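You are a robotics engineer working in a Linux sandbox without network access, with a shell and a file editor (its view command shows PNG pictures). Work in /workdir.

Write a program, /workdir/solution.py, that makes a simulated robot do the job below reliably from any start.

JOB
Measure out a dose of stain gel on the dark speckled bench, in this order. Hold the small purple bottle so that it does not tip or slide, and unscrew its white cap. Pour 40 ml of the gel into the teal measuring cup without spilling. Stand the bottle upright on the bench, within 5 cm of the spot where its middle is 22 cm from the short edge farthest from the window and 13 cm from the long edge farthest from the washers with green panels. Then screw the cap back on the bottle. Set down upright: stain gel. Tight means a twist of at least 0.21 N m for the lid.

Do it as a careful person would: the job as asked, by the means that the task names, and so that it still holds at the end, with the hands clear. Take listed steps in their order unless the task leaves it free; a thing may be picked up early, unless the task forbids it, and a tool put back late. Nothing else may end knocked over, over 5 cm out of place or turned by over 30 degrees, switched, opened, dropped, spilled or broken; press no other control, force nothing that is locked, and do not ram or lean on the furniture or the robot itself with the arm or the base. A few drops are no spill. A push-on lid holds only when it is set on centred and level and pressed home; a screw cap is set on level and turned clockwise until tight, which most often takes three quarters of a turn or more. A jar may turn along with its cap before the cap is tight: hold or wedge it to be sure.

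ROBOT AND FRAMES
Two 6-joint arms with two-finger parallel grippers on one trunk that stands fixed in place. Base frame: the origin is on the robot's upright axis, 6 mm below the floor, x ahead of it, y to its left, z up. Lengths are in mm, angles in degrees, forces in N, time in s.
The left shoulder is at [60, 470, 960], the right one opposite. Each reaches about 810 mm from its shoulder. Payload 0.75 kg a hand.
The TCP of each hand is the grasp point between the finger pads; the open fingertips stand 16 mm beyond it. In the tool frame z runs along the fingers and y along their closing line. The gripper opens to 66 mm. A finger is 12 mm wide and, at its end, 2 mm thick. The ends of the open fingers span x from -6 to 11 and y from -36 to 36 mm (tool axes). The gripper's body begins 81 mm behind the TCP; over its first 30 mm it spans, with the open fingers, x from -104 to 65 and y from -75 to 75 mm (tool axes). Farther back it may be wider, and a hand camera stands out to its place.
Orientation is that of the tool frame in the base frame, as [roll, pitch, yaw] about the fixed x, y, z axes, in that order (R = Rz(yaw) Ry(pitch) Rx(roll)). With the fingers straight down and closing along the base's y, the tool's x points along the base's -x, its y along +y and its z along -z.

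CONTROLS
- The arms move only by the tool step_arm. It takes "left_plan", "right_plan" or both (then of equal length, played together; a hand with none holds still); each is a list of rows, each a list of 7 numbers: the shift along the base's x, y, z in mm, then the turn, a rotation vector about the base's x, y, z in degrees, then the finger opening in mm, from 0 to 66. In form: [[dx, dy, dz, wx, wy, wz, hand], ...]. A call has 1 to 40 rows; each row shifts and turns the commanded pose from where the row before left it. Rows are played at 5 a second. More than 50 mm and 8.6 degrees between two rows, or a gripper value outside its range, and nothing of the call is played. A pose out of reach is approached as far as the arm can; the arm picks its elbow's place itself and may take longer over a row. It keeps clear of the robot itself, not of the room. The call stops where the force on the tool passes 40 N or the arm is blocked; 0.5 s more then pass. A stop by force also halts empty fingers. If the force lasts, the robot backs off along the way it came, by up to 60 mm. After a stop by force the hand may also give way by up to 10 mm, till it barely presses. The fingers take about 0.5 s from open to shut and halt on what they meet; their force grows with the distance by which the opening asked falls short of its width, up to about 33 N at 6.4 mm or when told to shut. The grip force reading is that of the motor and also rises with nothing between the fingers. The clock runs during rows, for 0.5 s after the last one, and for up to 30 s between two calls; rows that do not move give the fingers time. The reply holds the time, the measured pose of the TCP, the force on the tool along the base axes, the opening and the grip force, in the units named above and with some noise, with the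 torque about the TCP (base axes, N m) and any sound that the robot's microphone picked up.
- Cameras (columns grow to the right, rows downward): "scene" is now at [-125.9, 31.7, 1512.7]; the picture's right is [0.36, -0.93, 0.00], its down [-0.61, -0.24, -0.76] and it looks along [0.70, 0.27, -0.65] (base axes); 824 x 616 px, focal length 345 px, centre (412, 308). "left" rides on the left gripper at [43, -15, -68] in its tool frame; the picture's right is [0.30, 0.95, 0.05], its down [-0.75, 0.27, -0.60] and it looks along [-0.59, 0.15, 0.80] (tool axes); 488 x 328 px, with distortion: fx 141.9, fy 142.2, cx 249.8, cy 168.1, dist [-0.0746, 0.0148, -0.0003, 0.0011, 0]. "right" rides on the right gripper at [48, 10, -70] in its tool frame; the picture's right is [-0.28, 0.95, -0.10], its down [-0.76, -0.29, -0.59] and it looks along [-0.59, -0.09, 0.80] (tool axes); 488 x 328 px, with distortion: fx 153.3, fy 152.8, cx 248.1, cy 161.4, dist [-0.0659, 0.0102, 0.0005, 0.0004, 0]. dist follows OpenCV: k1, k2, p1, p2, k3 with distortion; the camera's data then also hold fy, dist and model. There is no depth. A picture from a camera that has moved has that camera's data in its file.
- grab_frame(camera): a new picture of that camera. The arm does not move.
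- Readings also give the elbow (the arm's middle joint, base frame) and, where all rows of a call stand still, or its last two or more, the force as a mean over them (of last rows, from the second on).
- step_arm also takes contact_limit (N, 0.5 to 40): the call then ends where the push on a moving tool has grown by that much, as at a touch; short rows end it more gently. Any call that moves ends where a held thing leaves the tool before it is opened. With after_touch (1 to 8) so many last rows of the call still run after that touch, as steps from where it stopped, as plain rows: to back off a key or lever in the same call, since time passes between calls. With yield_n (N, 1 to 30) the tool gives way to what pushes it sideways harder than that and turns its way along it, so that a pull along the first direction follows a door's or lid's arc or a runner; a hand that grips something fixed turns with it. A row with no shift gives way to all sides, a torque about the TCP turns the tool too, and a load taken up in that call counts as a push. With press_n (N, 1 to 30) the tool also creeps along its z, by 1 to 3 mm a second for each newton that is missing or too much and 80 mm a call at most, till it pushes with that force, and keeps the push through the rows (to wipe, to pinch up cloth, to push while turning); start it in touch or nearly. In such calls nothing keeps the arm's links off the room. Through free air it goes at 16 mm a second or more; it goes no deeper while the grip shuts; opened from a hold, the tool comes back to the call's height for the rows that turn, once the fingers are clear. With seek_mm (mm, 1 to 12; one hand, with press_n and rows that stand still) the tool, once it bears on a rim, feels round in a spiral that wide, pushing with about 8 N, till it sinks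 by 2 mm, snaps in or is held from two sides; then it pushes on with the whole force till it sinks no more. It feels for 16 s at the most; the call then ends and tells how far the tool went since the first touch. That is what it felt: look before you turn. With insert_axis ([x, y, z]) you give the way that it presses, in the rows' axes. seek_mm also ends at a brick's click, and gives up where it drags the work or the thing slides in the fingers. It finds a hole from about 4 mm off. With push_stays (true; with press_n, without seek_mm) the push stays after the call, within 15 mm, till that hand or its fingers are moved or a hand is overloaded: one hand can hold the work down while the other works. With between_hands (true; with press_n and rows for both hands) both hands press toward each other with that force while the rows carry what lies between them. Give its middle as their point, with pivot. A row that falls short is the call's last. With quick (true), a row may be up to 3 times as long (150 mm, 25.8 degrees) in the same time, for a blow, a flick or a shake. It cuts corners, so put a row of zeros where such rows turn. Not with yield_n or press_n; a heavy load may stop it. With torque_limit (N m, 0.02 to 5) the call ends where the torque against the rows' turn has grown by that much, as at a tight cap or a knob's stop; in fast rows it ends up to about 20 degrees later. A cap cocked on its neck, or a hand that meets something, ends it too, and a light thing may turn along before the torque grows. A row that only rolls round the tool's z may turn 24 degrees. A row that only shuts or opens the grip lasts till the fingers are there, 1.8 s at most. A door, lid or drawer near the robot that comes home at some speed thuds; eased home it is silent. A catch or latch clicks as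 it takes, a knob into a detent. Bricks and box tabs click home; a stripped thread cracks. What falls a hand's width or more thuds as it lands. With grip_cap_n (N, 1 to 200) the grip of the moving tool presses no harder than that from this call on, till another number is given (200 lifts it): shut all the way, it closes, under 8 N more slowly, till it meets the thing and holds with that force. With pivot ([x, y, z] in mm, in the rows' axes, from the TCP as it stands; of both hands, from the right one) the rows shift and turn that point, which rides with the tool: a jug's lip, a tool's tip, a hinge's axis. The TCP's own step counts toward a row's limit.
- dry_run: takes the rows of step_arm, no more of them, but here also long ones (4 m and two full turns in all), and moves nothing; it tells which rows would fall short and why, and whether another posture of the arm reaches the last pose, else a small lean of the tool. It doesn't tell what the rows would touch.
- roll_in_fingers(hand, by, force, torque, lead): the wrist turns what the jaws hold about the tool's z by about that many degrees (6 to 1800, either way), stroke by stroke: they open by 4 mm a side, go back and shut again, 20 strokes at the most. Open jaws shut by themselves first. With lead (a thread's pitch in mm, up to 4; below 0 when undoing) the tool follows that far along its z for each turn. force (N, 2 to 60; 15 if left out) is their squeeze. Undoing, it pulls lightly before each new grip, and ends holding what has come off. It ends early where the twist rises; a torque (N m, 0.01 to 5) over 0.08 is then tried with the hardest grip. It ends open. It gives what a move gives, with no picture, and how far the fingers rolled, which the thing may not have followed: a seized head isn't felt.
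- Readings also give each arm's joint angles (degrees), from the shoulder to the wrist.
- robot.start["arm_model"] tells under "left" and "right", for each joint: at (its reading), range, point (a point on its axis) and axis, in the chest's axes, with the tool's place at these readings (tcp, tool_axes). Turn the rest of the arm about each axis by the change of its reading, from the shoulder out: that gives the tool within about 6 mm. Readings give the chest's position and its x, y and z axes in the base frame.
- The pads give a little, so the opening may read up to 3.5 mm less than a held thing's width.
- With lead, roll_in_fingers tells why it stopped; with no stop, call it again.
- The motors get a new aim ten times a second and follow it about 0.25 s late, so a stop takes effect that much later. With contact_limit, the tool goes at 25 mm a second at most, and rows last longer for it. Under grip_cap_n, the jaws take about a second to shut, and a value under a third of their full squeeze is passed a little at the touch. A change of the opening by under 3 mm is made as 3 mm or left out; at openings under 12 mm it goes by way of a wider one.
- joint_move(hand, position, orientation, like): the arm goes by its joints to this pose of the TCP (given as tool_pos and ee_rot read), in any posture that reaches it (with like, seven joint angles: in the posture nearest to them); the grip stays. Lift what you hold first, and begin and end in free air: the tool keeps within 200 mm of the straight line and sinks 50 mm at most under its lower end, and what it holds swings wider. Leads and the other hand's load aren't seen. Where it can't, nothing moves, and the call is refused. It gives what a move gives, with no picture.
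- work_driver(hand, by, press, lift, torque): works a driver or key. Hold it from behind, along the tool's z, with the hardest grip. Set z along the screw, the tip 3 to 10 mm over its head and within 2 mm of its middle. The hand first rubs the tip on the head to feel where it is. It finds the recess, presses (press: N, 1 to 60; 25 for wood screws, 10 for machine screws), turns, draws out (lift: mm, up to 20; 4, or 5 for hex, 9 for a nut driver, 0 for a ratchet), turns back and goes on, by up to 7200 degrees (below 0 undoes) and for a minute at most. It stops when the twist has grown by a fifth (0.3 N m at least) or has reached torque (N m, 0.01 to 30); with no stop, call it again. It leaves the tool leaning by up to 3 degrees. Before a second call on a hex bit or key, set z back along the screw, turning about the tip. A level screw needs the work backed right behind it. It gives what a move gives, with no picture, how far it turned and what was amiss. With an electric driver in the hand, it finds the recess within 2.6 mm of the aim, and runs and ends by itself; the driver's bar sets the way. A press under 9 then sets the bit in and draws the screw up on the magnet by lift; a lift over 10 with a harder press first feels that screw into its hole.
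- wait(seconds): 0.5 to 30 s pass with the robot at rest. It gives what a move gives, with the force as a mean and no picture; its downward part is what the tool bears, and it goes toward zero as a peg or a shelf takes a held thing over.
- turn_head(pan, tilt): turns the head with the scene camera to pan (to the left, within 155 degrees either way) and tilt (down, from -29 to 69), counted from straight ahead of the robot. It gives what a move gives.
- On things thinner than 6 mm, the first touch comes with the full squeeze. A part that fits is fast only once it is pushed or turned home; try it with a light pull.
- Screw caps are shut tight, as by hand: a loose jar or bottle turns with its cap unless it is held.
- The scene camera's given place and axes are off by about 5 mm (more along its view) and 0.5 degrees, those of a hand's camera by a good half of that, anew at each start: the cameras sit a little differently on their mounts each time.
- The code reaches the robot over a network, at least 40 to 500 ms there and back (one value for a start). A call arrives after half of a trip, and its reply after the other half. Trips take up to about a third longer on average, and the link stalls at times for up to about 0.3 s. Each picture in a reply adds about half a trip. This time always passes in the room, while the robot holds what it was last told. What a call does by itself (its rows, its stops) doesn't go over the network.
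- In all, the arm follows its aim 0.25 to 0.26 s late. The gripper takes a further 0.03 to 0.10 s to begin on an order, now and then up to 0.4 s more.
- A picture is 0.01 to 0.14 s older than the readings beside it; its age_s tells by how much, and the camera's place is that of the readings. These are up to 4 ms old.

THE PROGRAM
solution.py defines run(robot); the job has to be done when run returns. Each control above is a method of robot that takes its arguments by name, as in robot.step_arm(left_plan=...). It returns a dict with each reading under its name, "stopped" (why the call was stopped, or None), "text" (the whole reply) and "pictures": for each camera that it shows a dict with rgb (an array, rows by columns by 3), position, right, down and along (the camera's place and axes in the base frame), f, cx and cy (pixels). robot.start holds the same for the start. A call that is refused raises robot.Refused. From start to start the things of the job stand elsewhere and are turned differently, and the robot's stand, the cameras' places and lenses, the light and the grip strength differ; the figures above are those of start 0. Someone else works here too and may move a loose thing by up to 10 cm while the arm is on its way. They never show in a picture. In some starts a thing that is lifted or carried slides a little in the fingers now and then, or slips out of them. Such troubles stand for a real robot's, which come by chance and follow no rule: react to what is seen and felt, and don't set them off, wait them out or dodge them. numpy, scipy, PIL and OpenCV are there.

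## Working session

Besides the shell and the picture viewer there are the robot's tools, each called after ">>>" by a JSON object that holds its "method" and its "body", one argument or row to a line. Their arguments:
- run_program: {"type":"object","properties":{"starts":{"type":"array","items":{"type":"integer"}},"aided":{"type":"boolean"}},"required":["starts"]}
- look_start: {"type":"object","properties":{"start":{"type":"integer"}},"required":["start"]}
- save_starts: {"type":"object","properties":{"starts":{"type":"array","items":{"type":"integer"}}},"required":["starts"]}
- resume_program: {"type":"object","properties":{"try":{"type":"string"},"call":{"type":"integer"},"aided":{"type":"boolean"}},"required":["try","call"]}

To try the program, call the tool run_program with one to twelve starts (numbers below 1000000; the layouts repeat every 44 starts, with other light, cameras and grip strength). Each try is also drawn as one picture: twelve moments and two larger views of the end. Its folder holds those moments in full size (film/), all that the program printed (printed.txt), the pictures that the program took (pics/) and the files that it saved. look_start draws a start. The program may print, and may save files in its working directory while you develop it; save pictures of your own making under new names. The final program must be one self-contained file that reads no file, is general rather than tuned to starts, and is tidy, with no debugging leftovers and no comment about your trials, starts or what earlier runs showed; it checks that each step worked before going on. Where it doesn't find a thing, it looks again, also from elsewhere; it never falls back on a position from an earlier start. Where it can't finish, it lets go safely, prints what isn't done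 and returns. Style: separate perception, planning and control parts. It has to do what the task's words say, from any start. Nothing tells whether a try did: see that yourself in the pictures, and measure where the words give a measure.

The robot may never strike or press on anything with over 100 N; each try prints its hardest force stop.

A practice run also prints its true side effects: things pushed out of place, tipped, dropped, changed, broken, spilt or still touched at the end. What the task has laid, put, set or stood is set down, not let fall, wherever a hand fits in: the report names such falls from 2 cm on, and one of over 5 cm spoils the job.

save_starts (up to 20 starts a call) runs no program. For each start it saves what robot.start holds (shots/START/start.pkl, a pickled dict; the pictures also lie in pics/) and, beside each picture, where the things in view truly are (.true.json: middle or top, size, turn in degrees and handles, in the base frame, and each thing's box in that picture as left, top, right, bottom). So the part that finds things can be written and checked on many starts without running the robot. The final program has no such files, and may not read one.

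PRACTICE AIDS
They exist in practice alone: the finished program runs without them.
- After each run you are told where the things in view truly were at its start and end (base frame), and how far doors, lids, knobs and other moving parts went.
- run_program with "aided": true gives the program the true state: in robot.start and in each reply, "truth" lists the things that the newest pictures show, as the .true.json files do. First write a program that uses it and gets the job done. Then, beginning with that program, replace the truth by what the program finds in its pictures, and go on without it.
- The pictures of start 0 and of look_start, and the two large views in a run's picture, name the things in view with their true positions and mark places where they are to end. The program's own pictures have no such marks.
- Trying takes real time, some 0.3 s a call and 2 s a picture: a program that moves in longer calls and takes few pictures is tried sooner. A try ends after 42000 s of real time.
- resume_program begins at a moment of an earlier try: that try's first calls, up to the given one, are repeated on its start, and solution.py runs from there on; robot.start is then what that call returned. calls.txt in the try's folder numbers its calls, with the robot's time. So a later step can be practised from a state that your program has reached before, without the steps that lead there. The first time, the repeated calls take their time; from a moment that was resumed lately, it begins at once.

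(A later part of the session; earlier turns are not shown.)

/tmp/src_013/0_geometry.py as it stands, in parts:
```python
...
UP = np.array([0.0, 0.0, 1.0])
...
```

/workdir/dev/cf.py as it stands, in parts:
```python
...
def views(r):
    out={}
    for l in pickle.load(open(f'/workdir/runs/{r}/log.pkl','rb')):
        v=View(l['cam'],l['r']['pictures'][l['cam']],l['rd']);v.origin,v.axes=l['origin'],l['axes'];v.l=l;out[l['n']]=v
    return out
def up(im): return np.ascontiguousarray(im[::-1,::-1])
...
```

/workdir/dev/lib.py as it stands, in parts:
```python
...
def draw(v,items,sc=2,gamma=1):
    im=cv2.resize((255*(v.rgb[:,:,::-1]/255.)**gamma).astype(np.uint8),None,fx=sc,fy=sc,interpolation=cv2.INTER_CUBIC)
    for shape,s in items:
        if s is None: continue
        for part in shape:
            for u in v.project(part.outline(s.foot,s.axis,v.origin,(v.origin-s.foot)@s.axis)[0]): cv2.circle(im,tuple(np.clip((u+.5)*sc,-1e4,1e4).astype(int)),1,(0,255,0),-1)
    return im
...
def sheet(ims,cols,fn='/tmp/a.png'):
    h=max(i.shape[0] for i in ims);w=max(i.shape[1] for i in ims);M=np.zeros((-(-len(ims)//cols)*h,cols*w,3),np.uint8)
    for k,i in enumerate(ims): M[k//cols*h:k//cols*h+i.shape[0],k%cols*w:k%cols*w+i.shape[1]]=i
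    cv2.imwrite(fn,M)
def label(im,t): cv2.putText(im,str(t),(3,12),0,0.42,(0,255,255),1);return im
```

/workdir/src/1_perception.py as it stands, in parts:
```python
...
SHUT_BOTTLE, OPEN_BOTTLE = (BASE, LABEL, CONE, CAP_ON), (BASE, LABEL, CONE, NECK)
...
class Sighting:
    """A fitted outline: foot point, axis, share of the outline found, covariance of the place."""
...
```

```bash
cd /workdir; cat dev/dbg.py; cat dev/rg.sh dev/sh.sh dev/cf.py dev/res.py; ls; ls dev; grep -n "def wears_cap" -A32 src/1_perception.py
```

```text
# ---- development only ----
import pickle, time, traceback
np.set_printoptions(precision=1, suppress=True, linewidth=220)
LOG, TRUTH, MOV = [], {}, []
_F = open('dbg.txt', 'w')
def dbg(*a): print(*a, file=_F); _F.flush()
def thing(r, name):
    for x in r.get('truth') or []:
        if x['name'] == name and (name != 'lid' or x['size'][0] < 27): return x
def _call(self, control, **a):
    r = self.reading = getattr(self.robot, control)(**a); self.n = getattr(self, 'n', 1) + 1
    extra = [l for l in r['text'].split('\n') if not l.startswith(('left_', 'right_', 't:', 'chest', 'head', 'left joints', 'right joints', 'truth'))]
    for h in HANDS:
        if h + '_plan' in a or a.get('hand') == h:
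            s = self.arms[h]; p, R = s.pose; p2, R2 = s.aimed_pose
            MOV.append(dict(n=self.n, h=h, rows=len(a.get(h+'_plan', [])), cmd=s.command, aim=s.aim, lead=s.lead, trim=s.trim, off=s.offsets, load=s.load and tuple(s.load), q=s.motors, r={k: x for k, x in r.items() if k not in ('text', 'truth', 'pictures')}))
            dbg(f"  #{self.n} {control[:4]}{len(a.get(h+'_plan', []))} t={r['t']} {h[0]} p={p} e={p-p2} er={turn_vector(R@R2.T)} F={np.array(r[h+'_ft_force'])} M={r[h+'_moment']} w={r[h+'_grip_width']} g={r[h+'_grasp_force']} q={s.motors.round()}", r['stopped'] or '', extra or '')
def _look(self, camera):
    r = self.robot.grab_frame(camera=camera); self.n = getattr(self, 'n', 1) + 1
    v = self.survey.correct(View(camera, r['pictures'][camera], self.reading))
    LOG.append(dict(n=self.n, cam=camera, r=r, rd=self.reading, origin=v.origin, axes=v.axes, poses={h: a.pose for h, a in self.arms.items()}, loads={h: a.load and tuple(a.load) for h, a in self.arms.items()}))
    ts = [t for t in (thing(r, n) for n in ('stain gel bottle', 'lid', 'measuring cup')) if t]
    TRUTH.update({t['name']: t for t in ts})
    dbg(f'  #{self.n} look', camera, *[(t['name'][:3], t['centre'], t['yaw'], t['tilt'], {k: x for k, x in t.items() if k not in ('name', 'centre', 'yaw', 'tilt', 'size', 'box', 'foot_top_z')} or '') for t in ts])
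    return v
Rig.call, Rig.look = _call, _look
def _fmt(x):
    if isinstance(x, Sighting): return f'S({x.foot} {x.axis[:2]*57} {x.score:.2f})'
    if isinstance(x, tuple): return '(' + ' '.join(_fmt(y) for y in x) + ')'
    if isinstance(x, np.ndarray) and x.shape == (3, 3): return f'R(h{bearing(x[:,2]):.0f} p{angle_between(x[:,2],UP)-90:.0f})'
    if isinstance(x, float): return f'{x:.2f}'
    return str(x)
def _trace(owner, name):
    f = owner[name] if isinstance(owner, dict) else getattr(owner, name)
    def g(*a, **k):
        r = f(*a, **k); dbg('>', name, _fmt(r), f'T{time.time()-_T0:.0f}' if r is None else ''); return r
    owner.__setitem__(name, g) if isinstance(owner, dict) else setattr(owner, name, g)
_T0 = time.time()
for _n in 'find_upright gel_level plan_peek plan_at_goal track find_bench_corner plan_tilt content_after window_heading'.split(): _trace(globals(), _n)
for _c in (Job, Scene):
    for _n, _f in list(vars(_c).items()):
        if callable(_f) and _n not in ('__init__', 'scan', 'spot', 'come_over', 'come_down', 'see_bottle', 'release_cap', 'sweep', 'check_load'): _trace(_c, _n)
_solve = Survey.solve
def _solve2(self):
    _solve(self); pickle.dump(dict(state=self.state, slots=self.slots), open('survey.pkl', 'wb'))
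Survey.solve = _solve2
_run = run
def run(robot):
    try: _run(robot)
    except Exception: dbg(traceback.format_exc()); print(traceback.format_exc()[-600:])
    finally: pickle.dump(LOG, open('log.pkl', 'wb')); pickle.dump(MOV, open('mov.pkl', 'wb'))
#!/bin/sh
# rg.sh RUN from to : very compact log range
sh /workdir/dev/sh.sh $1 | sed -n "/#$2 /,/#$3 /p" | sed -e 's/ q=.*//' -e 's/\([0-9][0-9]\)\.[0-9]\([] ]\)/\1\2/g' -e 's/step//' -e 's/Mz=//' -e 's/p=//' -e 's/ None T.*//' | cut -c1-110 | paste - - 
#!/bin/sh
# compact view of dbg.txt: sh.sh 013_start0
sed -e 's/ er=.*M=\[[^]]*, \([^],]*\)\]/ Mz=\1/' -e "s/, '')/)/g" -e 's/\.0,/,/g' -e 's/\.0\]/]/g' -e 's/  */ /g' -e "s/np.float64//g" -e 's/array//g' -e 's/\[ /[/g' -e "s/'//g" -e 's/ (mea, [^)]*)//' -e 's/, /,/g' -e 's/ t=[0-9.]*//' -e 's/\. / /g' -e 's/\.\]/]/g' -e 's/<.*View object.*>//' -e 's/ g=[0-9.]*//' /workdir/runs/$1/dbg.txt
from lib import *
def views(r):
    out={}
    for l in pickle.load(open(f'/workdir/runs/{r}/log.pkl','rb')):
        v=View(l['cam'],l['r']['pictures'][l['cam']],l['rd']);v.origin,v.axes=l['origin'],l['axes'];v.l=l;out[l['n']]=v
    return out
def up(im): return np.ascontiguousarray(im[::-1,::-1])
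if __name__=='__main__':
    V=views('013_start30');ims=[]
    for n in (51,55,69):
        s=fit_outline(V[n],SHUT_BOTTLE,np.array([440.4,-162.8,877.8]),slack=3,lean=1);print(n,s.foot,s.axis*57,s.score,V[n].focal,V[n].mount[0])
        ims.append(label(up(draw(V[n],[(SHUT_BOTTLE,s)],1.6,.7))[:,130:650].copy(),n))
    sheet(ims,3)
# res.py RUN CALL -> /tmp/state.py with restore(robot)
from cf import *
import re,base64,zlib
run,n=sys.argv[1],int(sys.argv[2])
M=[m for m in pickle.load(open(f'/workdir/runs/{run}/mov.pkl','rb')) if m['n']<=n+1]
S=pickle.load(open(f'/workdir/runs/{run}/survey.pkl','rb'));arms={}
L=lambda x:np.asarray(x).tolist()
for h in HANDS:
    m=[m for m in M if m['h']==h and m['n']<=n][-1];ld=[m for m in M if m['h']==h][-1]['load']
    lk=[v.l for k,v in views(run).items() if k<=n][-1]
    if lk['n']>[m for m in M if m['h']==h][-1]['n']: ld=lk['loads'][h]
    w=m['r'][h+'_grip_width']
    arms[h]=dict(command=L(m['cmd']),aim=L(m['aim']),lead=L(m['lead']),trim=L(m['trim']),load=ld and L(ld),opening=0. if m['r'][h+'_grasp_force']>8 else 46. if w<50 else 66.)
open('/tmp/state.py','w').write(f'''
def restore(robot):
    job=Job(robot);sv=job.rig.survey
    sv.state=np.array({L(S['state'])});sv.slots={{k:np.array(v) for k,v in { {k:L(v) for k,v in S['slots'].items()} }.items()}};sv.guess=sv.state.copy();sv.doubt=np.full(len(sv.state),.05)
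    for h,a in {arms}.items():
        A=job.rig.arms[h];A.command,A.aim,A.lead,A.trim=(np.array(a[k]) for k in ('command','aim','lead','trim'));A.opening=a['opening'];A.load=a['load'] and Load(*np.array(a['load']))
    return job
''')
dev
pics
runs
shots
solution.py
src
start0
a1.py
a10.py
a11.py
a12.py
a13.py
a14.py
a2.py
a4.py
a5.py
a6.py
a7.py
a8.py
a9.py
base0.py
base1.py
cf.py
dbg.py
e1.py
e10.py
e11.py
e2.py
e3.py
e4.py
e5.py
e6.py
e7.py
e8.py
e9.py
edit.py
gap.py
layouts.py
lib.py
mk.sh
mkset.py
mock.py
mockrun.py
mont.py
ov.py
prof.py
rect.py
res.py
rg.sh
sh.sh
sil.py
st9.py
sum.py
t_cap.py
t_cap2.py
t_capv.py
t_corner.py
t_corner2.py
t_fit.py
t_flow.py
t_flow2.py
t_flow3.py
t_goal.py
t_held.py
t_lev.py
t_plan.py
t_pour.py
t_scene.py
t_survey.py
t_track.py
t_win.py
vp.py
vw.py
wd.py
zz.py
264:def wears_cap(view, foot, axis):
265-    """Whether something hides the bottle's purple neck."""
266-    neck = foot + np.outer(np.arange(LIP - 8, LIP), axis) + NECK.radii[0] * unit(flat(view.origin - foot))
267-    return purple(sample(view.smooth, view.project(neck))).mean() < 0.6
268-
269-
270-def best_place(view, shape, feet):
271-    """Of many foot points, the one where an upright shape covers its colour best, and how well."""
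272-    part = shape[0]
273-    mask = part.colour(view.smooth).astype(np.float32)
274-    heights, radii = np.hstack([[p.heights, p.radii] for p in shape if p.colour is part.colour])[:, 1::3]
275-    spine = feet[:, None] + np.outer(heights, UP)
276-    likely = sample(mask, view.project(spine)).mean(1) > 0.12
277-    if not likely.any():
278-        return feet[0], 0.0
279-    feet, spine = feet[likely], spine[likely]
280-    side = unit(np.cross(UP, view.origin - feet))[:, None] * radii[:, None]
281-
282-    def cover(*fractions):
283-        return np.mean([sample(mask, view.project(spine + f * side)).mean(1) for f in fractions], 0)
284-
285-    merit = cover(-0.75, -0.4, 0, 0.4, 0.75) - cover(-1.3, 1.3)
286-    near = unit(flat(view.origin - feet))
287-    top, top_radius = shape[-1].profile[-1]
288-    beyond = np.stack([feet - 8 * UP + part.radii[0] * near,
289-                       feet + (top + 8) * UP + top_radius * near * np.sign(feet[:, 2:] + top - view.origin[2])], 1)
290-    merit -= 0.4 * sample(mask, view.project(beyond)).mean(1)
291-    if CAP_ON in shape:
292-        cap = sample(view.smooth, view.project(feet[:, None] + np.outer([116, 122, 128], UP)))
293-        shoulder = sample(view.smooth, view.project(feet[:, None] + np.outer([84, 90, 96], UP)))
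294-        brighter = ramp(cap[..., 1] / (shoulder[..., 1].mean(1, keepdims=True) + 5), 1.2, 2.5)
295-        merit += 0.4 * ((pale(cap) * brighter).mean(1) - 0.5)
296-    return feet[np.argmax(merit)], merit.max()
```

```bash
cd /workdir; cat dev/lib.py; sh dev/sh.sh 019_start5 | grep -n "stand_at_goal" ; sh dev/sh.sh 019_start5 | sed -n '/stand_at_goal/,$p' | sed -e 's/ q=.*//' | cut -c1-150 | head -90
```

```text
import glob,pickle,sys,time
for _f in sorted(glob.glob('/workdir/src/[0-9]*.py')): exec(compile(open(_f).read(),_f,'exec'))
np.set_printoptions(precision=1,suppress=True,linewidth=200)
def thing(r,name):
    for x in r.get('truth') or []:
        if x['name']==name and (name!='lid' or x['size'][0]<27): return x
def draw(v,items,sc=2,gamma=1):
    im=cv2.resize((255*(v.rgb[:,:,::-1]/255.)**gamma).astype(np.uint8),None,fx=sc,fy=sc,interpolation=cv2.INTER_CUBIC)
    for shape,s in items:
        if s is None: continue
        for part in shape:
            for u in v.project(part.outline(s.foot,s.axis,v.origin,(v.origin-s.foot)@s.axis)[0]): cv2.circle(im,tuple(np.clip((u+.5)*sc,-1e4,1e4).astype(int)),1,(0,255,0),-1)
    return im
def crop(im,c,w,h=None):
    h=h or w;im=cv2.copyMakeBorder(im,h,h,w,w,0);x=int(np.clip(c[0],0,im.shape[1]-2*w))+w//2;y=int(np.clip(c[1],0,im.shape[0]-2*h))+h//2;return im[y:y+h,x:x+w].copy()
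def sheet(ims,cols,fn='/tmp/a.png'):
    h=max(i.shape[0] for i in ims);w=max(i.shape[1] for i in ims);M=np.zeros((-(-len(ims)//cols)*h,cols*w,3),np.uint8)
    for k,i in enumerate(ims): M[k//cols*h:k//cols*h+i.shape[0],k%cols*w:k%cols*w+i.shape[1]]=i
    cv2.imwrite(fn,M)
def label(im,t): cv2.putText(im,str(t),(3,12),0,0.42,(0,255,255),1);return im
402:> stand_at_goal None T3770
> stand_at_goal None T3770
 #206 look left (sta,[495,-128,943],-150,0) (lid,[475,464,1201],-173,6)
> track S([470.9 468 1189.1] [-7 0.3] 0.73) 
> check_cap None T3772
 #207 look right (sta,[495,-128,943],-150,0) (lid,[475,464,1201],-173,6)
> find_upright S([497.8 -123 877.3] [-0 -0.3] 0.45) 
 #208 step2 r p=[498.6 -122.9 942.8] e=[-0.1 0.2 -0.2] Mz=-0.07 w=40.7
 #209 look right (sta,[496,-128,943],-151,0) (lid,[475,464,1201],-173,6)
> track S([498.1 -123 879.4] [0.5 0.2] 0.43) 
> close_on_bottle True 
> hold_bottle None T3780
> present_bottle False 
 #210 step20 l p=[469.4 -79.3 1086.2] e=[1 3.4 2.8] Mz=0.07 w=20.9
 #211 step1 l p=[468.1 -83.1 1083.5] e=[-0.3 -0.4 0 ] Mz=-0.03 w=20.9
 #212 step2 l p=[467.9 -84.2 1050.6] e=[-0.5 -1.5 2.1] Mz=0.02 w=20.9
 #213 look left (sta,[496,-128,943],-151,0) (lid,[466,-85,1049],133,1)
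> track S([467.6 -83.4 1038.1] [-0.9 1.1] 0.72) 
> check_cap None T3801
 #214 look left (sta,[496,-128,943],-151,0) (lid,[466,-85,1049],133,1)
> track S([502.6 -127.8 878.4] [2.1 -4.3] 0.74) 
> find_upright S([509.4 -138 878.7] [-0.3 -0.3] 0.70) 
> see_held_bottle [9.1 -14.7 -1.5] 
 #215 step9 l p=[504.2 -138.8 1037.4] e=[-3.4 -0.9 -1 ] Mz=-0.03 w=20.9
 #216 look right (sta,[496,-128,943],-151,0) (lid,[501,-140,1037],133,1)
 #217 look left (sta,[496,-128,943],-151,0) (lid,[501,-140,1037],133,1)
> cap_offset [-2.3 -6 15.4] 
 #218 step2 l p=[503.9 -136.7 1030 ] e=[-2.6 -3.9 -3 ] Mz=0.07 w=20.9
 #219 look right (sta,[496,-128,943],-151,0) (lid,[501,-138,1029],133,1)
 #220 look left (sta,[496,-128,943],-151,0) (lid,[501,-138,1029],133,1)
> cap_offset [-6.2 2.2 11.2] 
 #221 step2 l p=[510.4 -137.4 1031.9] e=[0.3 1.5 2.1] Mz=-0.07 w=20.9
 #222 look right (sta,[496,-128,943],-151,0) (lid,[508,-139,1031],134,1)
 #223 look left (sta,[496,-128,943],-151,0) (lid,[508,-139,1031],134,1)
> cap_offset [3.1 -3.8 8.1] 
 #224 step2 l p=[508.7 -133.5 1028.8] e=[1.3 0.1 -5.9] Mz=0.08 w=20.9
 #225 look right (sta,[496,-128,943],-151,0) (lid,[506,-135,1027],133,1)
 #226 look left (sta,[496,-128,943],-151,0) (lid,[506,-135,1027],133,1)
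> cap_offset [-0.7 3.6 4.8] 
 #227 step2 l p=[510 -135.2 1039.5] e=[0.6 1.8 4.5] Mz=-0.05 w=20.9
 #228 look right (sta,[496,-128,943],-151,0) (lid,[507,-137,1038],133,1)
 #229 look left (sta,[496,-128,943],-151,0) (lid,[507,-137,1038],133,1)
> cap_offset [0.7 1.7 15.6] 
 #230 step2 l p=[510.4 -136.6 1037.3] e=[1.1 0.4 2.4] Mz=-0.03 w=20.9
 #231 look right (sta,[496,-128,943],-151,0) (lid,[507,-138,1036],134,1)
 #232 look left (sta,[496,-128,943],-151,0) (lid,[507,-138,1036],134,1)
> cap_offset [1.8 -0.5 13.5] 
 #233 step1 l p=[508.9 -137.2 1034.7] e=[0.4 -1.1 -0 ] Mz=-0.02 w=20.9
 #234 look right (sta,[496,-128,943],-151,0) (lid,[506,-138,1032],134,1)
 #235 look left (sta,[496,-128,943],-151,0) (lid,[506,-138,1032],134,1)
> cap_offset [0.3 -1.1 9.6] 
> centre_cap ([0.3 -1.1 9.6] R(h-54 p1)) 
 #236 step8 l p=[513 -133.1 1033.2] e=[-1 -2.3 -1.2] Mz=0.1 w=20.9
 #237 step10 l p=[513 -133.2 1022.8] e=[-0.9 -2.5 3 ] Mz=0.05 w=20.9
 #238 step10 l p=[508.4 -136 1020.5] e=[5.7 3 4.7] Mz=-0.05 w=20.9
 #239 step8 l p=[503.9 -139.6 1018.8] e=[3.6 1.2 6.7] Mz=0.01 w=20.9
 #240 step9 l p=[503.4 -139.4 1019.1] e=[-4.9 -4.5 13.9] Mz=0.08 w=20.9
 #241 step6 l p=[504.1 -139.1 1019.2] e=[-4.2 -4.2 22.1] Mz=0.05 w=20.9
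 #242 step12 l p=[507.7 -137.6 1043.9] e=[-0.6 -2.7 -8.3] Mz=0.03 w=20.9
 #243 step4 l p=[471.4 -81.7 1056.2] e=[3 1.1 7.8] Mz=-0.03 w=20.9
 #244 step1 l p=[468 -82.1 1050.9] e=[-0.4 0.6 2.5] Mz=0.03 w=20.9
 #245 look left (sta,[496,-128,943],-151,0) (lid,[466,-83,1049],133,1)
> track S([467.4 -81.3 1038.2] [-0.9 1 ] 0.73) 
> check_cap None T3908
 #246 look left (sta,[496,-128,943],-151,0) (lid,[466,-83,1049],133,1)
> track S([498.7 -127.5 877.9] [-0 0.4] 0.63) 
> find_upright S([509.2 -139.2 878.6] [-0.3 -0.2] 0.69) 
> see_held_bottle [10.6 -17.5 -0.9] 
 #247 step10 l p=[509 -140.1 1043.5] e=[-0.3 0.3 4.3] Mz=0.03 w=20.9
 #248 step1 l p=[509.3 -140.5 1040.8] e=[-0 -0.1 1.6] Mz=-0.03 w=20.9
 #249 look right (sta,[496,-128,943],-151,0) (lid,[507,-142,1039],134,1)
 #250 look left (sta,[496,-128,943],-151,0) (lid,[507,-142,1039],134,1)
> cap_offset [-5.1 -0.2 13.2] 
 #251 step2 l p=[514 -141.5 1037.9] e=[-0.4 -1.2 -0.8] Mz=-0.05 w=20.9
 #252 look right (sta,[496,-128,943],-151,0) (lid,[511,-143,1037],133,1)
 #253 look left (sta,[496,-128,943],-151,0) (lid,[511,-143,1037],133,1)
> cap_offset [5.4 -3.3 13.7] 
 #254 step2 l p=[511.1 -139.5 1028.1] e=[2.5 -1.2 -7.1] Mz=-0.03 w=20.9
 #255 look right (sta,[496,-128,943],-151,0) (lid,[508,-141,1027],133,1)
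 #256 look left (sta,[496,-128,943],-151,0) (lid,[508,-141,1027],133,1)
> cap_offset [-0.6 2.7 8.6] 
 #257 step1 l p=[510.1 -141.3 1035.4] e=[-1.5 0.8 5 ] Mz=-0.07 w=20.9
 #258 look right (sta,[496,-128,943],-151,0) (lid,[507,-143,1035],134,0)
 #259 look left (sta,[496,-128,943],-151,0) (lid,[507,-143,1035],134,0)
> cap_offset [-3.5 1.5 16.9] 
 #260 step2 l p=[511.5 -143.9 1031.1] e=[-2.1 -1 1.6] Mz=0.02 w=20.9
 #261 look right (sta,[496,-128,943],-151,0) (lid,[509,-146,1030],133,0)
 #262 look left (sta,[496,-128,943],-151,0) (lid,[509,-146,1030],133,0)
> cap_offset [0.9 -4.1 13.1] 
 #263 step2 l p=[511.5 -141.5 1022.2] e=[0.9 -1.6 -6.9] Mz=0.06 w=20.9
 #264 look right (sta,[496,-128,943],-151,0) (lid,[509,-142,1021],133,1)
```

```bash
cd /workdir; sed -n 1,262p src/1_perception.py
```

```text
# =============================================================================
# Perception
# =============================================================================


class View:
    """A picture with its camera; `axes` and `origin` take camera to base coordinates."""

    def __init__(self, name, picture, reading):
        self.name, self.rgb = name, np.ascontiguousarray(picture["rgb"], np.uint8)
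        self.smooth = cv2.GaussianBlur(self.rgb.astype(np.float32), (0, 0), 0.7)
        self.focal = np.array([picture["f"], picture.get("fy", picture["f"])])
        self.centre = np.array([picture["cx"], picture["cy"]]) - 0.5
        self.distortion = np.array(picture.get("dist", np.zeros(5)))[:4]
        u, _, vt = np.linalg.svd(np.array([picture["right"], picture["down"], picture["along"]]).T)
        self.origin, self.axes = np.array(picture["position"], float), u @ vt
        self.joints, self.mount = None, (self.origin, self.axes)
        if name in HANDS:
            tcp, axes = read_pose(reading, name)
            self.joints = read_joints(reading, name)
            self.mount = (axes.T @ (self.origin - tcp), axes.T @ self.axes)

    def carried(self, tcp, axes):
        """This hand camera at another pose of its tool."""
        view = copy.copy(self)
        view.origin, view.axes = tcp + axes @ self.mount[0], axes @ self.mount[1]
        return view

    def _lens(self, x, y):
        k1, k2, p1, p2 = self.distortion
        r2 = x * x + y * y
        return (1 + k1 * r2 + k2 * r2 * r2,
                2 * p1 * x * y + p2 * (r2 + 2 * x * x),
                p1 * (r2 + 2 * y * y) + 2 * p2 * x * y)

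    def project(self, points):
        local = (points - self.origin) @ self.axes
        depth = np.maximum(local[..., 2], 0.05 * np.abs(local).max(-1) + 1e-9)
        x, y = local[..., 0] / depth, local[..., 1] / depth
        gain, dx, dy = self._lens(x, y)
        return np.stack([x * gain + dx, y * gain + dy], -1) * self.focal + self.centre

    def rays(self, pixels):
        seen = (np.asarray(pixels, float) - self.centre) / self.focal
        x, y = seen[..., 0], seen[..., 1]
        for _ in range(20 if self.distortion.any() else 0):
            gain, dx, dy = self._lens(x, y)
            x, y = (seen[..., 0] - dx) / gain, (seen[..., 1] - dy) / gain
        return unit(np.stack([x, y, np.ones_like(x)], -1)) @ self.axes.T

    def shows(self, pixels, margin=3):
        size = np.array(self.rgb.shape[1::-1])
        return ((pixels > margin) & (pixels < size - 1 - margin)).all(-1)

    def lines(self):
        """Straight edges: normals of their planes of sight (camera axes) and angular noise."""
        grey = cv2.cvtColor(self.rgb, cv2.COLOR_RGB2GRAY)
        grey = (255 * (grey / 255.0) ** 0.6).astype(np.uint8)
        found = cv2.createLineSegmentDetector(cv2.LSD_REFINE_STD, 1.0).detect(grey)[0]
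        ends = np.zeros((0, 2, 2)) if found is None else found.reshape(-1, 2, 2)
        ends = ends[norm(ends[:, 0] - ends[:, 1]) > 12]
        normals = unit(np.cross(self.rays(ends[:, 0]), self.rays(ends[:, 1]))) @ self.axes
        return normals, np.hypot(0.45 / norm(ends[:, 0] - ends[:, 1]), 0.004)


def sample(image, pixels):
    """Bilinear samples at an array of pixels; zero outside the picture."""
    where = np.clip(pixels, -9, 9999).astype(np.float32).reshape(1, -1, 2)
    parts = [cv2.remap(image, where[:, k:k + 30000], None, cv2.INTER_LINEAR)[0]
             for k in range(0, where.shape[1], 30000)]
    return np.concatenate(parts).reshape(pixels.shape[:-1] + image.shape[2:])


def ramp(value, low, high):
    return np.clip((value - low) / (high - low), 0.0, 1.0)


def purple(rgb):
    return ramp((np.minimum(rgb[..., 0], rgb[..., 2]) - rgb[..., 1]) / (rgb.max(-1) + 8), 0.05, 0.22)


def teal(rgb):
    return ramp((np.minimum(rgb[..., 1], rgb[..., 2]) - rgb[..., 0]) / (rgb.max(-1) + 8), 0.12, 0.40)


def pale(rgb):
    return ramp((rgb.max(-1) - rgb.min(-1)) / (rgb.max(-1) + 8), 0.55, 0.40)


def shaded(rgb):
    return 1 - purple(rgb)


def labelled(rgb):
    return np.maximum(purple(rgb), 0.6 * pale(rgb))


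class Lathe:
    """A one-coloured solid of revolution, given as rows of (height, radius)."""

    def __init__(self, profile, colour, ends=(), pitch=3.0):
        self.profile, self.colour, self.ends = np.array(profile, float), colour, ends
        self.heights = np.arange(self.profile[0, 0] + pitch, self.profile[-1, 0] - 1.0, pitch)
        self.radii = self.radius(self.heights)
        self.slopes = self.radius(self.heights + 0.5) - self.radius(self.heights - 0.5)

    def radius(self, height):
        return np.interp(height, *self.profile.T)

    def outline(self, foot, axis, eye, level):
        """Silhouette points and outward normals for an eye about `level` above the foot."""
        height = (eye - foot) @ axis
        toward = eye - foot - height * axis
        near = unit(toward)
        side = np.cross(axis, near)
        cos = np.clip((self.radii - self.slopes * (self.heights - height)) / norm(toward), -0.98, 0.98)
        points, normals = [], []
        for sign in (1, -1):
            out = np.outer(cos, near) + sign * np.outer(np.sqrt(1 - cos * cos), side)
            points.append(foot + np.outer(self.heights, axis) + self.radii[:, None] * out)
            normals.append(unit(out - np.outer(self.slopes, axis)))
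        for sign in self.ends:
            end, radius = self.profile[-1 if sign > 0 else 0]
            angles = np.radians(np.linspace(-62, 62, 12) + 180 * (sign * (level - end) > 0))
            out = np.outer(np.cos(angles), near) + np.outer(np.sin(angles), side)
            points.append(foot + end * axis + radius * out)
            normal = unit(np.cross(np.cross(axis, out), points[-1] - eye))
            normals.append(normal * sign * np.sign(normal @ axis)[:, None])
        return np.vstack(points), np.vstack(normals)

    def edge_weight(self, inner, outer):
        """How well the colours on either side of an edge suit this solid's outline."""
        if self.colour is pale:
            return pale(inner) * np.where(inner.sum(-1) > outer.sum(-1), 1.0, 0.3)
        own = teal if self.colour is teal else purple
        return np.maximum(self.colour(inner), 0.3) * (1 - 0.85 * own(outer))


class Rim:
    """A circular edge round the foot point, as the open side of the cap shows it."""

    def __init__(self, radius):
        self.radius = radius

    def outline(self, foot, axis, eye, level):
        side = unit(np.cross(axis, eye - foot))
        angles = np.radians(np.arange(0, 360, 12))
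        out = np.outer(np.cos(angles), np.cross(side, axis)) + np.outer(np.sin(angles), side)
        points = foot + self.radius * out
        normals = unit(np.cross(np.cross(axis, out), points - eye))
        return points, normals * np.sign((normals * out).sum(1))[:, None]

    @staticmethod
    def edge_weight(inner, outer):
        return np.where(inner.sum(-1) < outer.sum(-1), 1.0, 0.5) * (1 - np.maximum(purple(inner), purple(outer)))


BASE = Lathe([(0.7, 21.0), (3, 22.0), (38, 22.0)], purple, [-1])
LABEL = Lathe([(36, 22.1), (73, 22.1), (77, 21.3)], labelled)
CONE = Lathe([(77, 21.3), (80, 20.1), (100, 10.1)], purple, pitch=2.0)
CAP_ON = Lathe([(110, 13.1), (130, 13.1), (131.5, 12.5)], pale, [1], pitch=2.0)
NECK = Lathe([(108, 10.1), (128, 10.1)], purple, [1], pitch=2.0)
CAP_OFF = Lathe([(0, 13.1), (20.5, 13.1), (22, 12.5)], shaded, [1], pitch=2.0)
CUP_WALL = Lathe([(0.5, 26.3), (75, 31.3)], teal, [-1, 1])
SHUT_BOTTLE, OPEN_BOTTLE = (BASE, LABEL, CONE, CAP_ON), (BASE, LABEL, CONE, NECK)
CAP, CUP = (CAP_OFF, Rim(13.1), Rim(10.7)), (CUP_WALL,)
LIP, CAP_SEAT = 128.0, 109.5  # heights on the bottle of its mouth and of the shut cap's rim
CUP_RIM, CUP_FLOOR, CUP_THICKNESS = 75.0, 3.3, 1.5
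BENCH_SLAB = 30.0


class Sighting:
    """A fitted outline: foot point, axis, share of the outline found, covariance of the place."""

    def __init__(self, foot, axis, score, spread):
        self.foot, self.axis, self.score, self.spread = foot, axis, score, spread


def edge_candidates(view, part, points, normals, reach):
    """Edges across a projected outline: pixel, image normal, offsets along it, their weights."""
    pixels = view.project(points)
    along = unit(view.project(points + 0.1 * np.cross(normals, unit(points - view.origin))) - pixels)
    across = along[:, ::-1] * [-1, 1]
    across *= np.sign(((view.project(points + 0.1 * normals) - pixels) * across).sum(1))[:, None]
    steps = np.arange(-reach - 2.5, reach + 2.6, 0.5)
    grid = pixels[:, None] + steps[:, None] * across[:, None]
    colours = sum(sample(view.smooth, grid + k * along[:, None]) for k in (-1, 0, 1)) / 3
    inner, outer = colours[:, :-10], colours[:, 10:]
    slope = norm(colours[:, 6:-4] - colours[:, 4:-6])
    contrast = (slope / (0.04 * (inner.max(-1) + outer.max(-1)) + 2)) ** 2
    before, after = np.roll(slope, 1, 1), np.roll(slope, -1, 1)
    peak = (slope >= before) & (slope > after) & view.shows(grid[:, 5:-5], 4)
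    peak[:, [0, -1]] = False
    fine = 0.25 * (before - after) / np.minimum(before - 2 * slope + after, -1e-6)
    weights = part.edge_weight(inner, outer) * contrast / (1 + contrast) * peak
    return pixels, across, steps[5:-5] + fine * peak, weights


def fit_outline(view, shape, foot, axis=UP, slack=6.0, lean=0.4, pivot=70.0):
    """Fit a shape's silhouette to the picture, within about `slack` mm and `lean` degrees."""
    level = (view.origin - foot) @ axis
    near = unit(view.origin - foot - level * axis)
    side = np.cross(axis, near)
    prior = np.array([slack] * 3 + [lean] * 2)

    def posed(x):
        tilted = turn(x[3] * near + x[4] * side) @ axis
        return foot + x[:3] + pivot * (axis - tilted), tilted

    def outlines(x):
        return [part.outline(*posed(x), view.origin, level) for part in shape]

    def descend(step, widths):
        for width in np.repeat(widths, 3):
            misses = offsets - (jacobian @ step)[:, None]
            votes = weights * np.exp(-0.5 * (misses / width) ** 2)
            support = votes.sum(1)
            trust = support / (support + 0.15) / width ** 2
            miss = (votes * misses).sum(1) / (support + 1e-9)
            information = jacobian.T @ (jacobian * trust[:, None]) + np.diag(prior ** -2.0)
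            pull = jacobian.T @ (trust * miss) - (state + step) / prior ** 2
            step = step + np.linalg.solve(information, pull)
        return support.sum(), step, information

    scale = view.focal[0] / norm(foot + pivot * axis - view.origin)
    state = np.zeros(5)
    stages = [(int(np.clip(2 * slack * scale, 6, 30)), [3, 2.2, 1.6]), (6, [1.6, 1.0]), (4, [0.8, 0.7])]
    for stage, (reach, widths) in enumerate(stages):
        found = [edge_candidates(view, part, *line, reach) for part, line in zip(shape, outlines(state))]
        pixels, across, offsets, weights = (np.concatenate(column) for column in zip(*found))
        moved = [view.project(np.vstack([line[0] for line in outlines(state + 0.1 * d)])) for d in np.eye(5)]
        jacobian = np.stack([((m - pixels) * across).sum(1) / 0.1 for m in moved], 1)
        starts = np.zeros((1, 5))
        if stage == 0:
            trials = np.random.default_rng(0).normal(size=(2000, 5)) * prior * 0.8
            cells = np.clip(np.round(2 * (trials @ jacobian.T + reach)), 0, weights.shape[1] - 1)
            table = gaussian_filter1d(weights, 4, axis=1, mode="constant")
            merit = table[np.arange(len(pixels)), cells.astype(int)].sum(1)
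            starts = np.vstack([starts, trials[np.argsort(-merit)[:6]]])
        total, step, information = max((descend(s, widths) for s in starts), key=lambda fit: fit[0])
        state = state + step
    score = total / max(view.shows(pixels).sum(), 0.3 * len(pixels))
    return Sighting(*posed(state), score, np.linalg.inv(information)[:3, :3])


def track(view, shape, foot, axis, pivot):
    """Fit a shape near its expected pose; it counts as having slid only where that fits clearly better."""
    steady = fit_outline(view, shape, foot, axis, 4.0, 0.6, pivot)
    slid = fit_outline(view, shape, foot, axis, 7.0, 7.0, pivot)
    slid = fit_outline(view, shape, slid.foot, slid.axis, 3.0, 4.0, pivot)
    return slid if slid.score > steady.score + 0.06 else steady


def track_held(view, shape, foot, axis, pivot):
    """Track a held bottle, which may also have slid a long way down."""
    near = track(view, shape, foot, axis, pivot)
    far = max((fit_outline(view, shape, foot - drop * axis, axis, 5.0, 2.0, pivot) for drop in (14, 26, 38, 50)),
              key=lambda fit: fit.score)
    return far if far.score > near.score + 0.1 else near
```

```bash
cd /workdir/dev; cat > v1.py <<'E'
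from cf import *
V=views('019_start5');ims=[]
S=lambda f:Sighting(np.array(f,float),UP,0,None)
ims.append(label(up(draw(V[246],[(OPEN_BOTTLE,S([509.2,-139.2,878.6]))],1.2,.7)),246))
ims.append(label(up(draw(V[246],[(OPEN_BOTTLE,S([498.7,-127.5,877.9]))],1.2,.7)),246))
ims.append(label(up(draw(V[234],[],1.2,.7)),234))
ims.append(label(up(draw(V[235],[],1.2,.7)),235))
sheet(ims,2)
E
python v1.py
```

```text
(no output)
```

View /tmp/a.png

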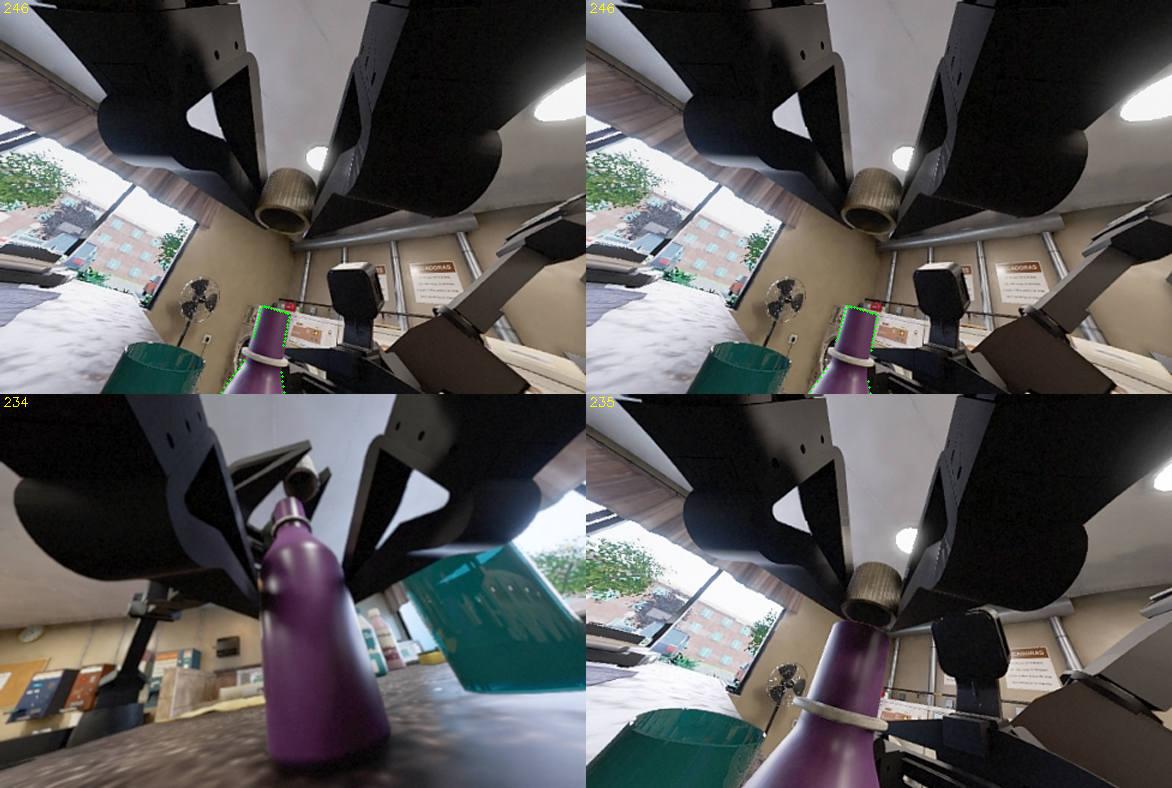

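```bash
cd /workdir; for s in 3 7 8 9 11 12 14 28 35 42; do echo "== $s"; sh dev/sh.sh 019_start$s | grep -E "see_held_bottle|centre_cap|> unscrew" | sed -e 's/> see_held_bottle/S/' -e 's/> centre_cap (/C/' -e 's/R(.*//' -e 's/\.[0-9]//g' -e 's/> unscrew.*/|/' | tr -d '\n'; echo; done; sh dev/sh.sh 019_start15 | grep -vE "^ #|find_upright|track" | cut -c1-150 | head -50
```

```text
== 3
S [0 2 1] S [0 1 1] |S [12 -20 0] C[0 -0 12 ] S [10 -16 0] C[1 0 8] S [14 -22 0] C[1 0 12] 
== 7
S [1 -1 2 ] S [1 -2 1] |S [1 14 2] C[-0 0 9] S [1 17 0] C[-0 -0 9 ] S [0 15 2] C[-0 -0 7] S [1 17 0] C[0 0 7] S [0 17 2] C[-0 -0 11] S [0 18 3 ] C[-1 -0 13] 
== 8
S [-1 2 0] S [-1 0 0] |S [10 -39 6] C[1 -0 4] S [4 -26 4] C[-1 -2 13] 
== 9
S [-0 -0 2] S [-1 -1 2] |S [4 -14 4] C[-0 -0 15] S [3 -14 4] C[-0 0 18] S [3 -15 5] C[-0 -0 10] S [3 -15 4] C[0 0 9] S [3 -17 5 ] C[1 -0 11 ] S [3 -18 4] C[-0 -0 12] 
== 11
S [-12 11 0] S [-12 12 -1] |S [-15 13 -2 ] C[-0 0 11] 
== 12
S [1 0 0] S [1 0 -0] |S [2 15 0] C[-1 -1 11 ] S [2 13 1] C[0 -1 13] S [3 20 1] C[-1 -0 8] S [3 22 1] C[-0 -0 7] S [2 18 0] C[-0 0 6] S [3 20 0] C[1 -0 9] 
== 14
S [-1 -1 0] S [-0 -2 -0] |S [3 -15 1 ] C[0 -1 13] S [2 -13 0] C[0 -0 12] S [3 -16 1] C[-1 0 15] S [3 -14 1] C[0 0 11] S [3 -15 0] C[0 0 9] S [3 -14 2 ] C[0 -0 9] 
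== 28
S [0 -0 1] S [0 -0 1] |S [8 -11 5] C[6 -3 3 ] S [8 -11 4] C[2 -1 7] S [8 -12 5] C[4 -3 8] S [8 -12 5] C[-2 3 -3] S [8 -11 5] C[0 -0 14] S [-0 -1 2] C[-1 1 1] 
== 35
S [2 -2 0] S [2 -1 0] |S [1 -3 2] C[0 0 18] 
== 42
S [-0 0 -0] S [-0 -0 -1] |S [12 -16 -1] C[-1 5 -27] 
> window_heading 1.08 
> find_window None T35
> find None T41
> find_bench_corner [332.6 -228.7 883.8] 
> map_bench None T53
> explore None T53
> plan_at_goal (0.27 [550 -94.6 883.8] -64.04 47.46 87.46 87.46) 
> plan_at_goal (0.18 [542 -80.7 883.8] 88.92 -68.80 -28.80 -68.80) 
> choose_hands None T55
> find None T112
> find_bench_corner [339 -235.6 880.6] 
> map_bench None T114
> calibrate None T114
> plan_at_goal (0.20 [548.7 -87.8 880.6] -63.78 48.03 88.03 88.03) 
> plan_at_goal (0.25 [548.7 -87.8 880.6] 88.03 -63.78 -28.78 -63.78) 
> choose_hands None T116
> find None T178
> find_bench_corner [340 -232 880.4] 
> map_bench None T179
> calibrate None T179
> plan_at_goal (0.19 [549.6 -84.2 880.4] -63.54 48.24 88.24 88.24) 
> plan_at_goal (0.23 [549.6 -84.2 880.4] 88.24 -63.54 -28.54 -63.54) 
> choose_hands None T181
> has_changed False 
> has_changed False 
> close_on_bottle True 
> grasp_bottle True 
> take_bottle None T217
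> present_bottle False 
> see_held_bottle [-1.1 -2.8 -0.3] 
> see_held_bottle [-1 -1.5 -1.6] 
> find_cap [-1.1 -1.8 56.9] 
> stroke 64.56 
> stroke 64.96 
> stroke 64.85 
> stroke 64.95 
> cap_lifts True 
> check_cap None T369
> unscrew None T374
> lower_bottle [386.1 0.1 881.8] 
> open_bottle None T426
> close_on_bottle True 
> hold_bottle None T550
> has_changed False 
> lift_bottle None T566
> plan_peek (0.44 [593.3 -122.7 1073.4] R(h19 p8)) 
> see_cup None T578
> find None T591
> plan_peek (0.49 [607.6 -99.8 1079.6] R(h19 p8)) 
> see_cup None T604
```

```bash
cd /workdir; sh dev/sh.sh 019_start15 | sed -n '/> open_bottle/,$p' | sed -e 's/ q=.*\]//' -e 's/\([0-9][0-9]\)\.[0-9]\([] ]\)/\1\2/g' | cut -c1-140 | head -60; grep -m3 "mea" runs/019_start15/dbg.txt | cut -c1-250; grep "mea" runs/019_start15/dbg.txt | sed -e "s/.*\(#[0-9]*\).*'mea', \(\[[^]]*\]\).*/\1 \2/" | uniq -f1
```

```text
> open_bottle None T426
 #110 look right (sta,[389,0,982],172,8) (lid,[389,8,1040],62,8)
> find_upright S([388 -4.4 885 ] [-1.1 0.4] 0.25) 
 #111 step2 r p=[374 3.8 945] e=[-14 8.2 -4.4] Mz=0.4 w=65.5
 #112 step2 r p=[374 4.6 948] e=[-14 9 -1.7] Mz=-0.24 w=65.9
 #113 step2 r p=[374 5.7 949] e=[-14 10 -0.4] Mz=-0.37 w=65.9
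 #114 step2 r p=[374 5.4 949] e=[-14 9.8 -0.3] Mz=-0.3 w=65.9
 #115 step2 r p=[373 6.1 950] e=[-15 10 0.5] Mz=-0.12 w=65.9
 #116 look right (sta,[389,0,982],170,8) (lid,[389,8,1041],62,8)
> find_upright S([389 -3.9 887] [-1.2 0.1] 0.26) 
 #117 step2 r p=[373 5.9 950] e=[-15 9.8 -1.5] Mz=0.22 w=65.5
 #118 step2 r p=[374 6.8 955 ] e=[-14 10 2.7] Mz=-0.28 w=65.5
 #119 step2 r p=[374 7.1 953] e=[-14 11 1.6] Mz=-0.1 w=65.5
 #120 step2 r p=[374 6.3 953] e=[-15 10 0.9] Mz=-0.2 w=65.9
 #121 step2 r p=[374 6.5 952] e=[-14 10 0.4] Mz=0.11 w=65.5
 #122 look right (sta,[389,0,982],170,8) (lid,[389,8,1041],62,8)
> find_upright S([389 -3.8 911] [-2 0.5] 0.26) 
 #123 step3 r p=[374 6.5 971] e=[-15 10 -4.5] Mz=0.18 w=65.5
 #124 step2 r p=[374 6.9 978 ] e=[-15 10 1.7] Mz=-0.15 w=65.5
 #125 step2 r p=[374 7.4 980] e=[-15 11 3.8] Mz=-0.31 w=65.5
 #126 step2 r p=[374 6.5 979] e=[-15 10 2.9] Mz=0.12 w=65.9
 #127 step2 r p=[374 7.2 978] e=[-14 11 2.1] Mz=0.08 w=65.5
 #128 look right (sta,[390,0,983],170,8) (lid,[389,8,1042],62,8)
> find_upright S([390 0.1 920] [-1 1.1] 0.40) 
 #129 step2 r p=[375 11 982] e=[-15 10 -3.4] Mz=0.22 w=65.5
 #130 step2 r p=[375 11 986] e=[-14 11 0.8] Mz=-0.35 w=65.5
 #131 step2 r p=[374 10 987] e=[-15 10 1.5] Mz=-0.11 w=65.5
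 #132 step2 r p=[374 10 988] e=[-15 10 2.4] Mz=-0.43 w=65.5
 #133 step2 r p=[374 10 987] e=[-16 10 1.4] Mz=0.2 w=65.5
 #134 look right (sta,[390,0,983],170,8) (lid,[389,8,1042],62,8)
> find_upright S([389 -0.2 919] [-1.1 1 ] 0.42) 
 #135 step2 r p=[374 10 985] e=[-15 10 0.9] Mz=-0.41 w=65.5
 #136 step2 r p=[374 10 984] e=[-14 10 -0.5] Mz=0.27 w=65.5
 #137 step2 r p=[374 9.4 983] e=[-15 9.5 -1.6] Mz=-0.38 w=65.9
 #138 step2 r p=[374 9.9 983] e=[-14 10 -1.1] Mz=-0.14 w=65.5
 #139 step2 r p=[374 10 984] e=[-14 10 -0.8] Mz=-0.07 w=65.5
 #140 step2 r p=[381 6 984] e=[-8.1 6.1 -0.5] Mz=-0.19 w=38.5
 #141 look right (sta,[383,-3,984],167,7) (lid,[384,4,1043],62,7)
> track S([380 -10 921] [1.1 7.4] 0.45) 
> close_on_bottle True 
> hold_bottle None T550
 #142 look scene (sta,[383,-3,984],167,7) (lid,[384,4,1043],62,7)
> find_upright S([692 -180 885] [0.1 0.2] 0.91) 
> has_changed False 
 #143 step5 r p=[381 9.4 1000] e=[0.1 3.5 -42] Mz=0.32 w=38.9
 #144 step4 r p=[381 11 1005] e=[0.2 5.5 -37] Mz=-0.06 w=38.5
 #145 look right (sta,[384,2,1005],168,7) (lid,[387,8,1064],65,7)
> track S([379 -5.3 943] [3.1 7.3] 0.43) 
> lift_bottle None T566
> plan_peek (0.44 [593 -122 1073] R(h19 p8)) 
 #146 step36 r p=[408 26 1037 ] e=[-185 149 -36] Mz=-0.34 w=39.2
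 #147 look right (sta,[409,17,1033],159,9) (lid,[408,26,1092],67,9)
> track S([407 10 971] [-0.6 6.2] 0.44) 
> find_upright None T578
> see_cup None T578
 #148 step16 r p=[407 8.2 1044] e=[-127 263 -36] Mz=-0.33 w=39.6
 #150 look scene (sta,[407,-1,1041],156,23) (lid,[407,22,1098],64,16)
> find_upright S([692 -180 885] [0.1 0.1] 0.63) 
> find None T591
> plan_peek (0.49 [607 -99 1079] R(h19 p8)) 
  #7 look scene ('sta', [416.0, -34.0, 943.0], 163.0, 0, '') ('mea', [704.0, -182.0, 917.0], 140.0, 0, '')
  #9 look scene ('sta', [416.0, -34.0, 943.0], 163.0, 0, '') ('mea', [704.0, -182.0, 917.0], 140.0, 0, '')
  #11 look scene ('sta', [416.0, -34.0, 943.0], 163.0, 0, '') ('mea', [704.0, -182.0, 917.0], 140.0, 0, '')
#7 [704.0, -182.0, 917.0]
  #92 step4 t=157.1 l p=[ 375.5   -2.9 1049.9] e=[12.6 -1.  -8.3] er=[-1.   2.3  1.1] F=[-9.1 16.  -0.6] M=[-0.21, -0.02, 0.27] w=22.6 g=32.6 q=[-67.  17. 108. -52. -45.  40.] stopped in row 4 (left hand): the force on the tool passed its limit at 40 N (the readings are from after the stop); the commanded pose is now the measured one ['stops so far: 1, the hardest at 40 N', 'stopped in row 4 (left hand): the force on the tool passed its limit at 40 N (the readings are from after the stop); the commanded pose is now the measured one']
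#93 [704.0, -182.0, 917.0]
  #94 step18 t=158.8 l p=[ 386.5   10.9 1057. ] e=[ -89.4 -459.1 -139.6] er=[ -3.7  10.3 -37. ] F=[-4.7 12.5 -0.6] M=[-0.07, 0.25, -0.35] w=23.7 g=33.2 q=[-64.  14. 110. -45. -40.  31.] stopped in row 4 (left hand): the force on the tool passed its limit at 40 N (the readings are from after the stop); the commanded pose is now the measured one ['stops so far: 2, the hardest at 40 N', 'stopped in row 4 (left hand): the force on the tool passed its limit at 40 N (the readings are from after the stop); the commanded pose is now the measured one']
#110 [704.0, -182.0, 917.0]
  #144 step4 t=210.5 r p=[ 381.8   11.5 1005.6] e=[  0.2   5.5 -37.5] er=[-3.2  2.6  0. ] F=[3.3 3.8 1.3] M=[-0.14, -0.07, -0.06] w=38.5 g=32.8 q=[ 43.  23.  99. -78. -46.  62.] stopped in row 4 (right hand): the force on the tool passed its limit at 40 N (the readings are from after the stop); the commanded pose is now the measured one ['stops so far: 3, the hardest at 40 N', 'stopped in row 4 (right hand): the force on the tool passed its limit at 40 N (the readings are from after the stop); the commanded pose is now the measured one']
#145 [704.0, -182.0, 917.0]
  #146 step36 t=213.8 r p=[ 408.    26.7 1037. ] e=[-185.3  149.4  -36.3] er=[-26.5 -34.9  58.4] F=[-1.6  0.8  1.2] M=[-0.29, 0.05, -0.34] w=39.2 g=33.0 q=[ 46.  24.  99. -54. -41.  44.] stopped in row 10 (right hand): the force on the tool passed its limit at 40 N (the readings are from after the stop); the commanded pose is now the measured one ['stops so far: 4, the hardest at 40 N', 'stopped in row 10 (right hand): the force on the tool passed its limit at 40 N (the readings are from after the stop); the commanded pose is now the measured one']
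#147 [704.0, -182.0, 917.0]
  #148 step16 t=216.0 r p=[ 407.2    8.2 1044.2] e=[-127.9  263.7  -36.1] er=[-0.2 -7.2 45.2] F=[-10.9 -10.1   0.6] M=[-0.26, 0.11, -0.33] w=39.6 g=32.8 q=[ 47.  19. 105. -44. -35.  31.] stopped in row 6 (right hand): the force on the tool passed its limit at 40 N (the readings are from after the stop); the commanded pose is now the measured one ['stops so far: 5, the hardest at 40 N', 'stopped in row 6 (right hand): the force on the tool passed its limit at 40 N (the readings are from after the stop); the commanded pose is now the measured one']
#150 [704.0, -182.0, 917.0]
  #151 step28 t=220.9 r p=[ 436.2   34.1 1057.7] e=[-171.4  133.9  -21.8] er=[-28.5 -31.4  39.1] F=[ 5.1 10.1 -0.7] M=[-0.31, 0.16, -0.17] w=41.4 g=32.3 q=[ 52.  23.  98. -13. -31.  12.] stopped in row 11 (right hand): the force on the tool passed its limit at 40 N (the readings are from after the stop); the commanded pose is now the measured one ['stops so far: 6, the hardest at 40 N', 'stopped in row 11 (right hand): the force on the tool passed its limit at 40 N (the readings are from after the stop); the commanded pose is now the measured one']
#152 [704.0, -182.0, 917.0]
  #153 step15 t=223.2 r p=[ 419.5    8.9 1057.3] e=[-115.2  264.4  -23. ] er=[-0.9 -7.4 32.6] F=[-11.4  -9.3   0.4] M=[-0.4, 0.23, -0.1] w=39.6 g=27.0 q=[ 52.  17. 104. -13. -27.   6.] stopped in row 6 (right hand): the force on the tool passed its limit at 40 N (the readings are from after the stop); the commanded pose is now the measured one ['stops so far: 7, the hardest at 40 N', 'stopped in row 6 (right hand): the force on the tool passed its limit at 40 N (the readings are from after the stop); the commanded pose is now the measured one']
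#155 [704.0, -182.0, 917.0]
  #156 step29 t=228.3 r p=[ 430.3   33.7 1075.1] e=[-153.2  151.4   -6. ] er=[  5.7 -36.6  11.7] F=[7.  5.8 0.6] M=[0.29, -0.15, 0.32] w=38.9 g=31.8 q=[ 47.  22.  94. -49. -32.  47.] stopped in row 12 (right hand): the force on the tool passed its limit at 40 N (the readings are from after the stop); the commanded pose is now the measured one ['stops so far: 8, the hardest at 40 N', 'stopped in row 12 (right hand): the force on the tool passed its limit at 40 N (the readings are from after the stop); the commanded pose is now the measured one']
#157 [704.0, -182.0, 917.0]
```

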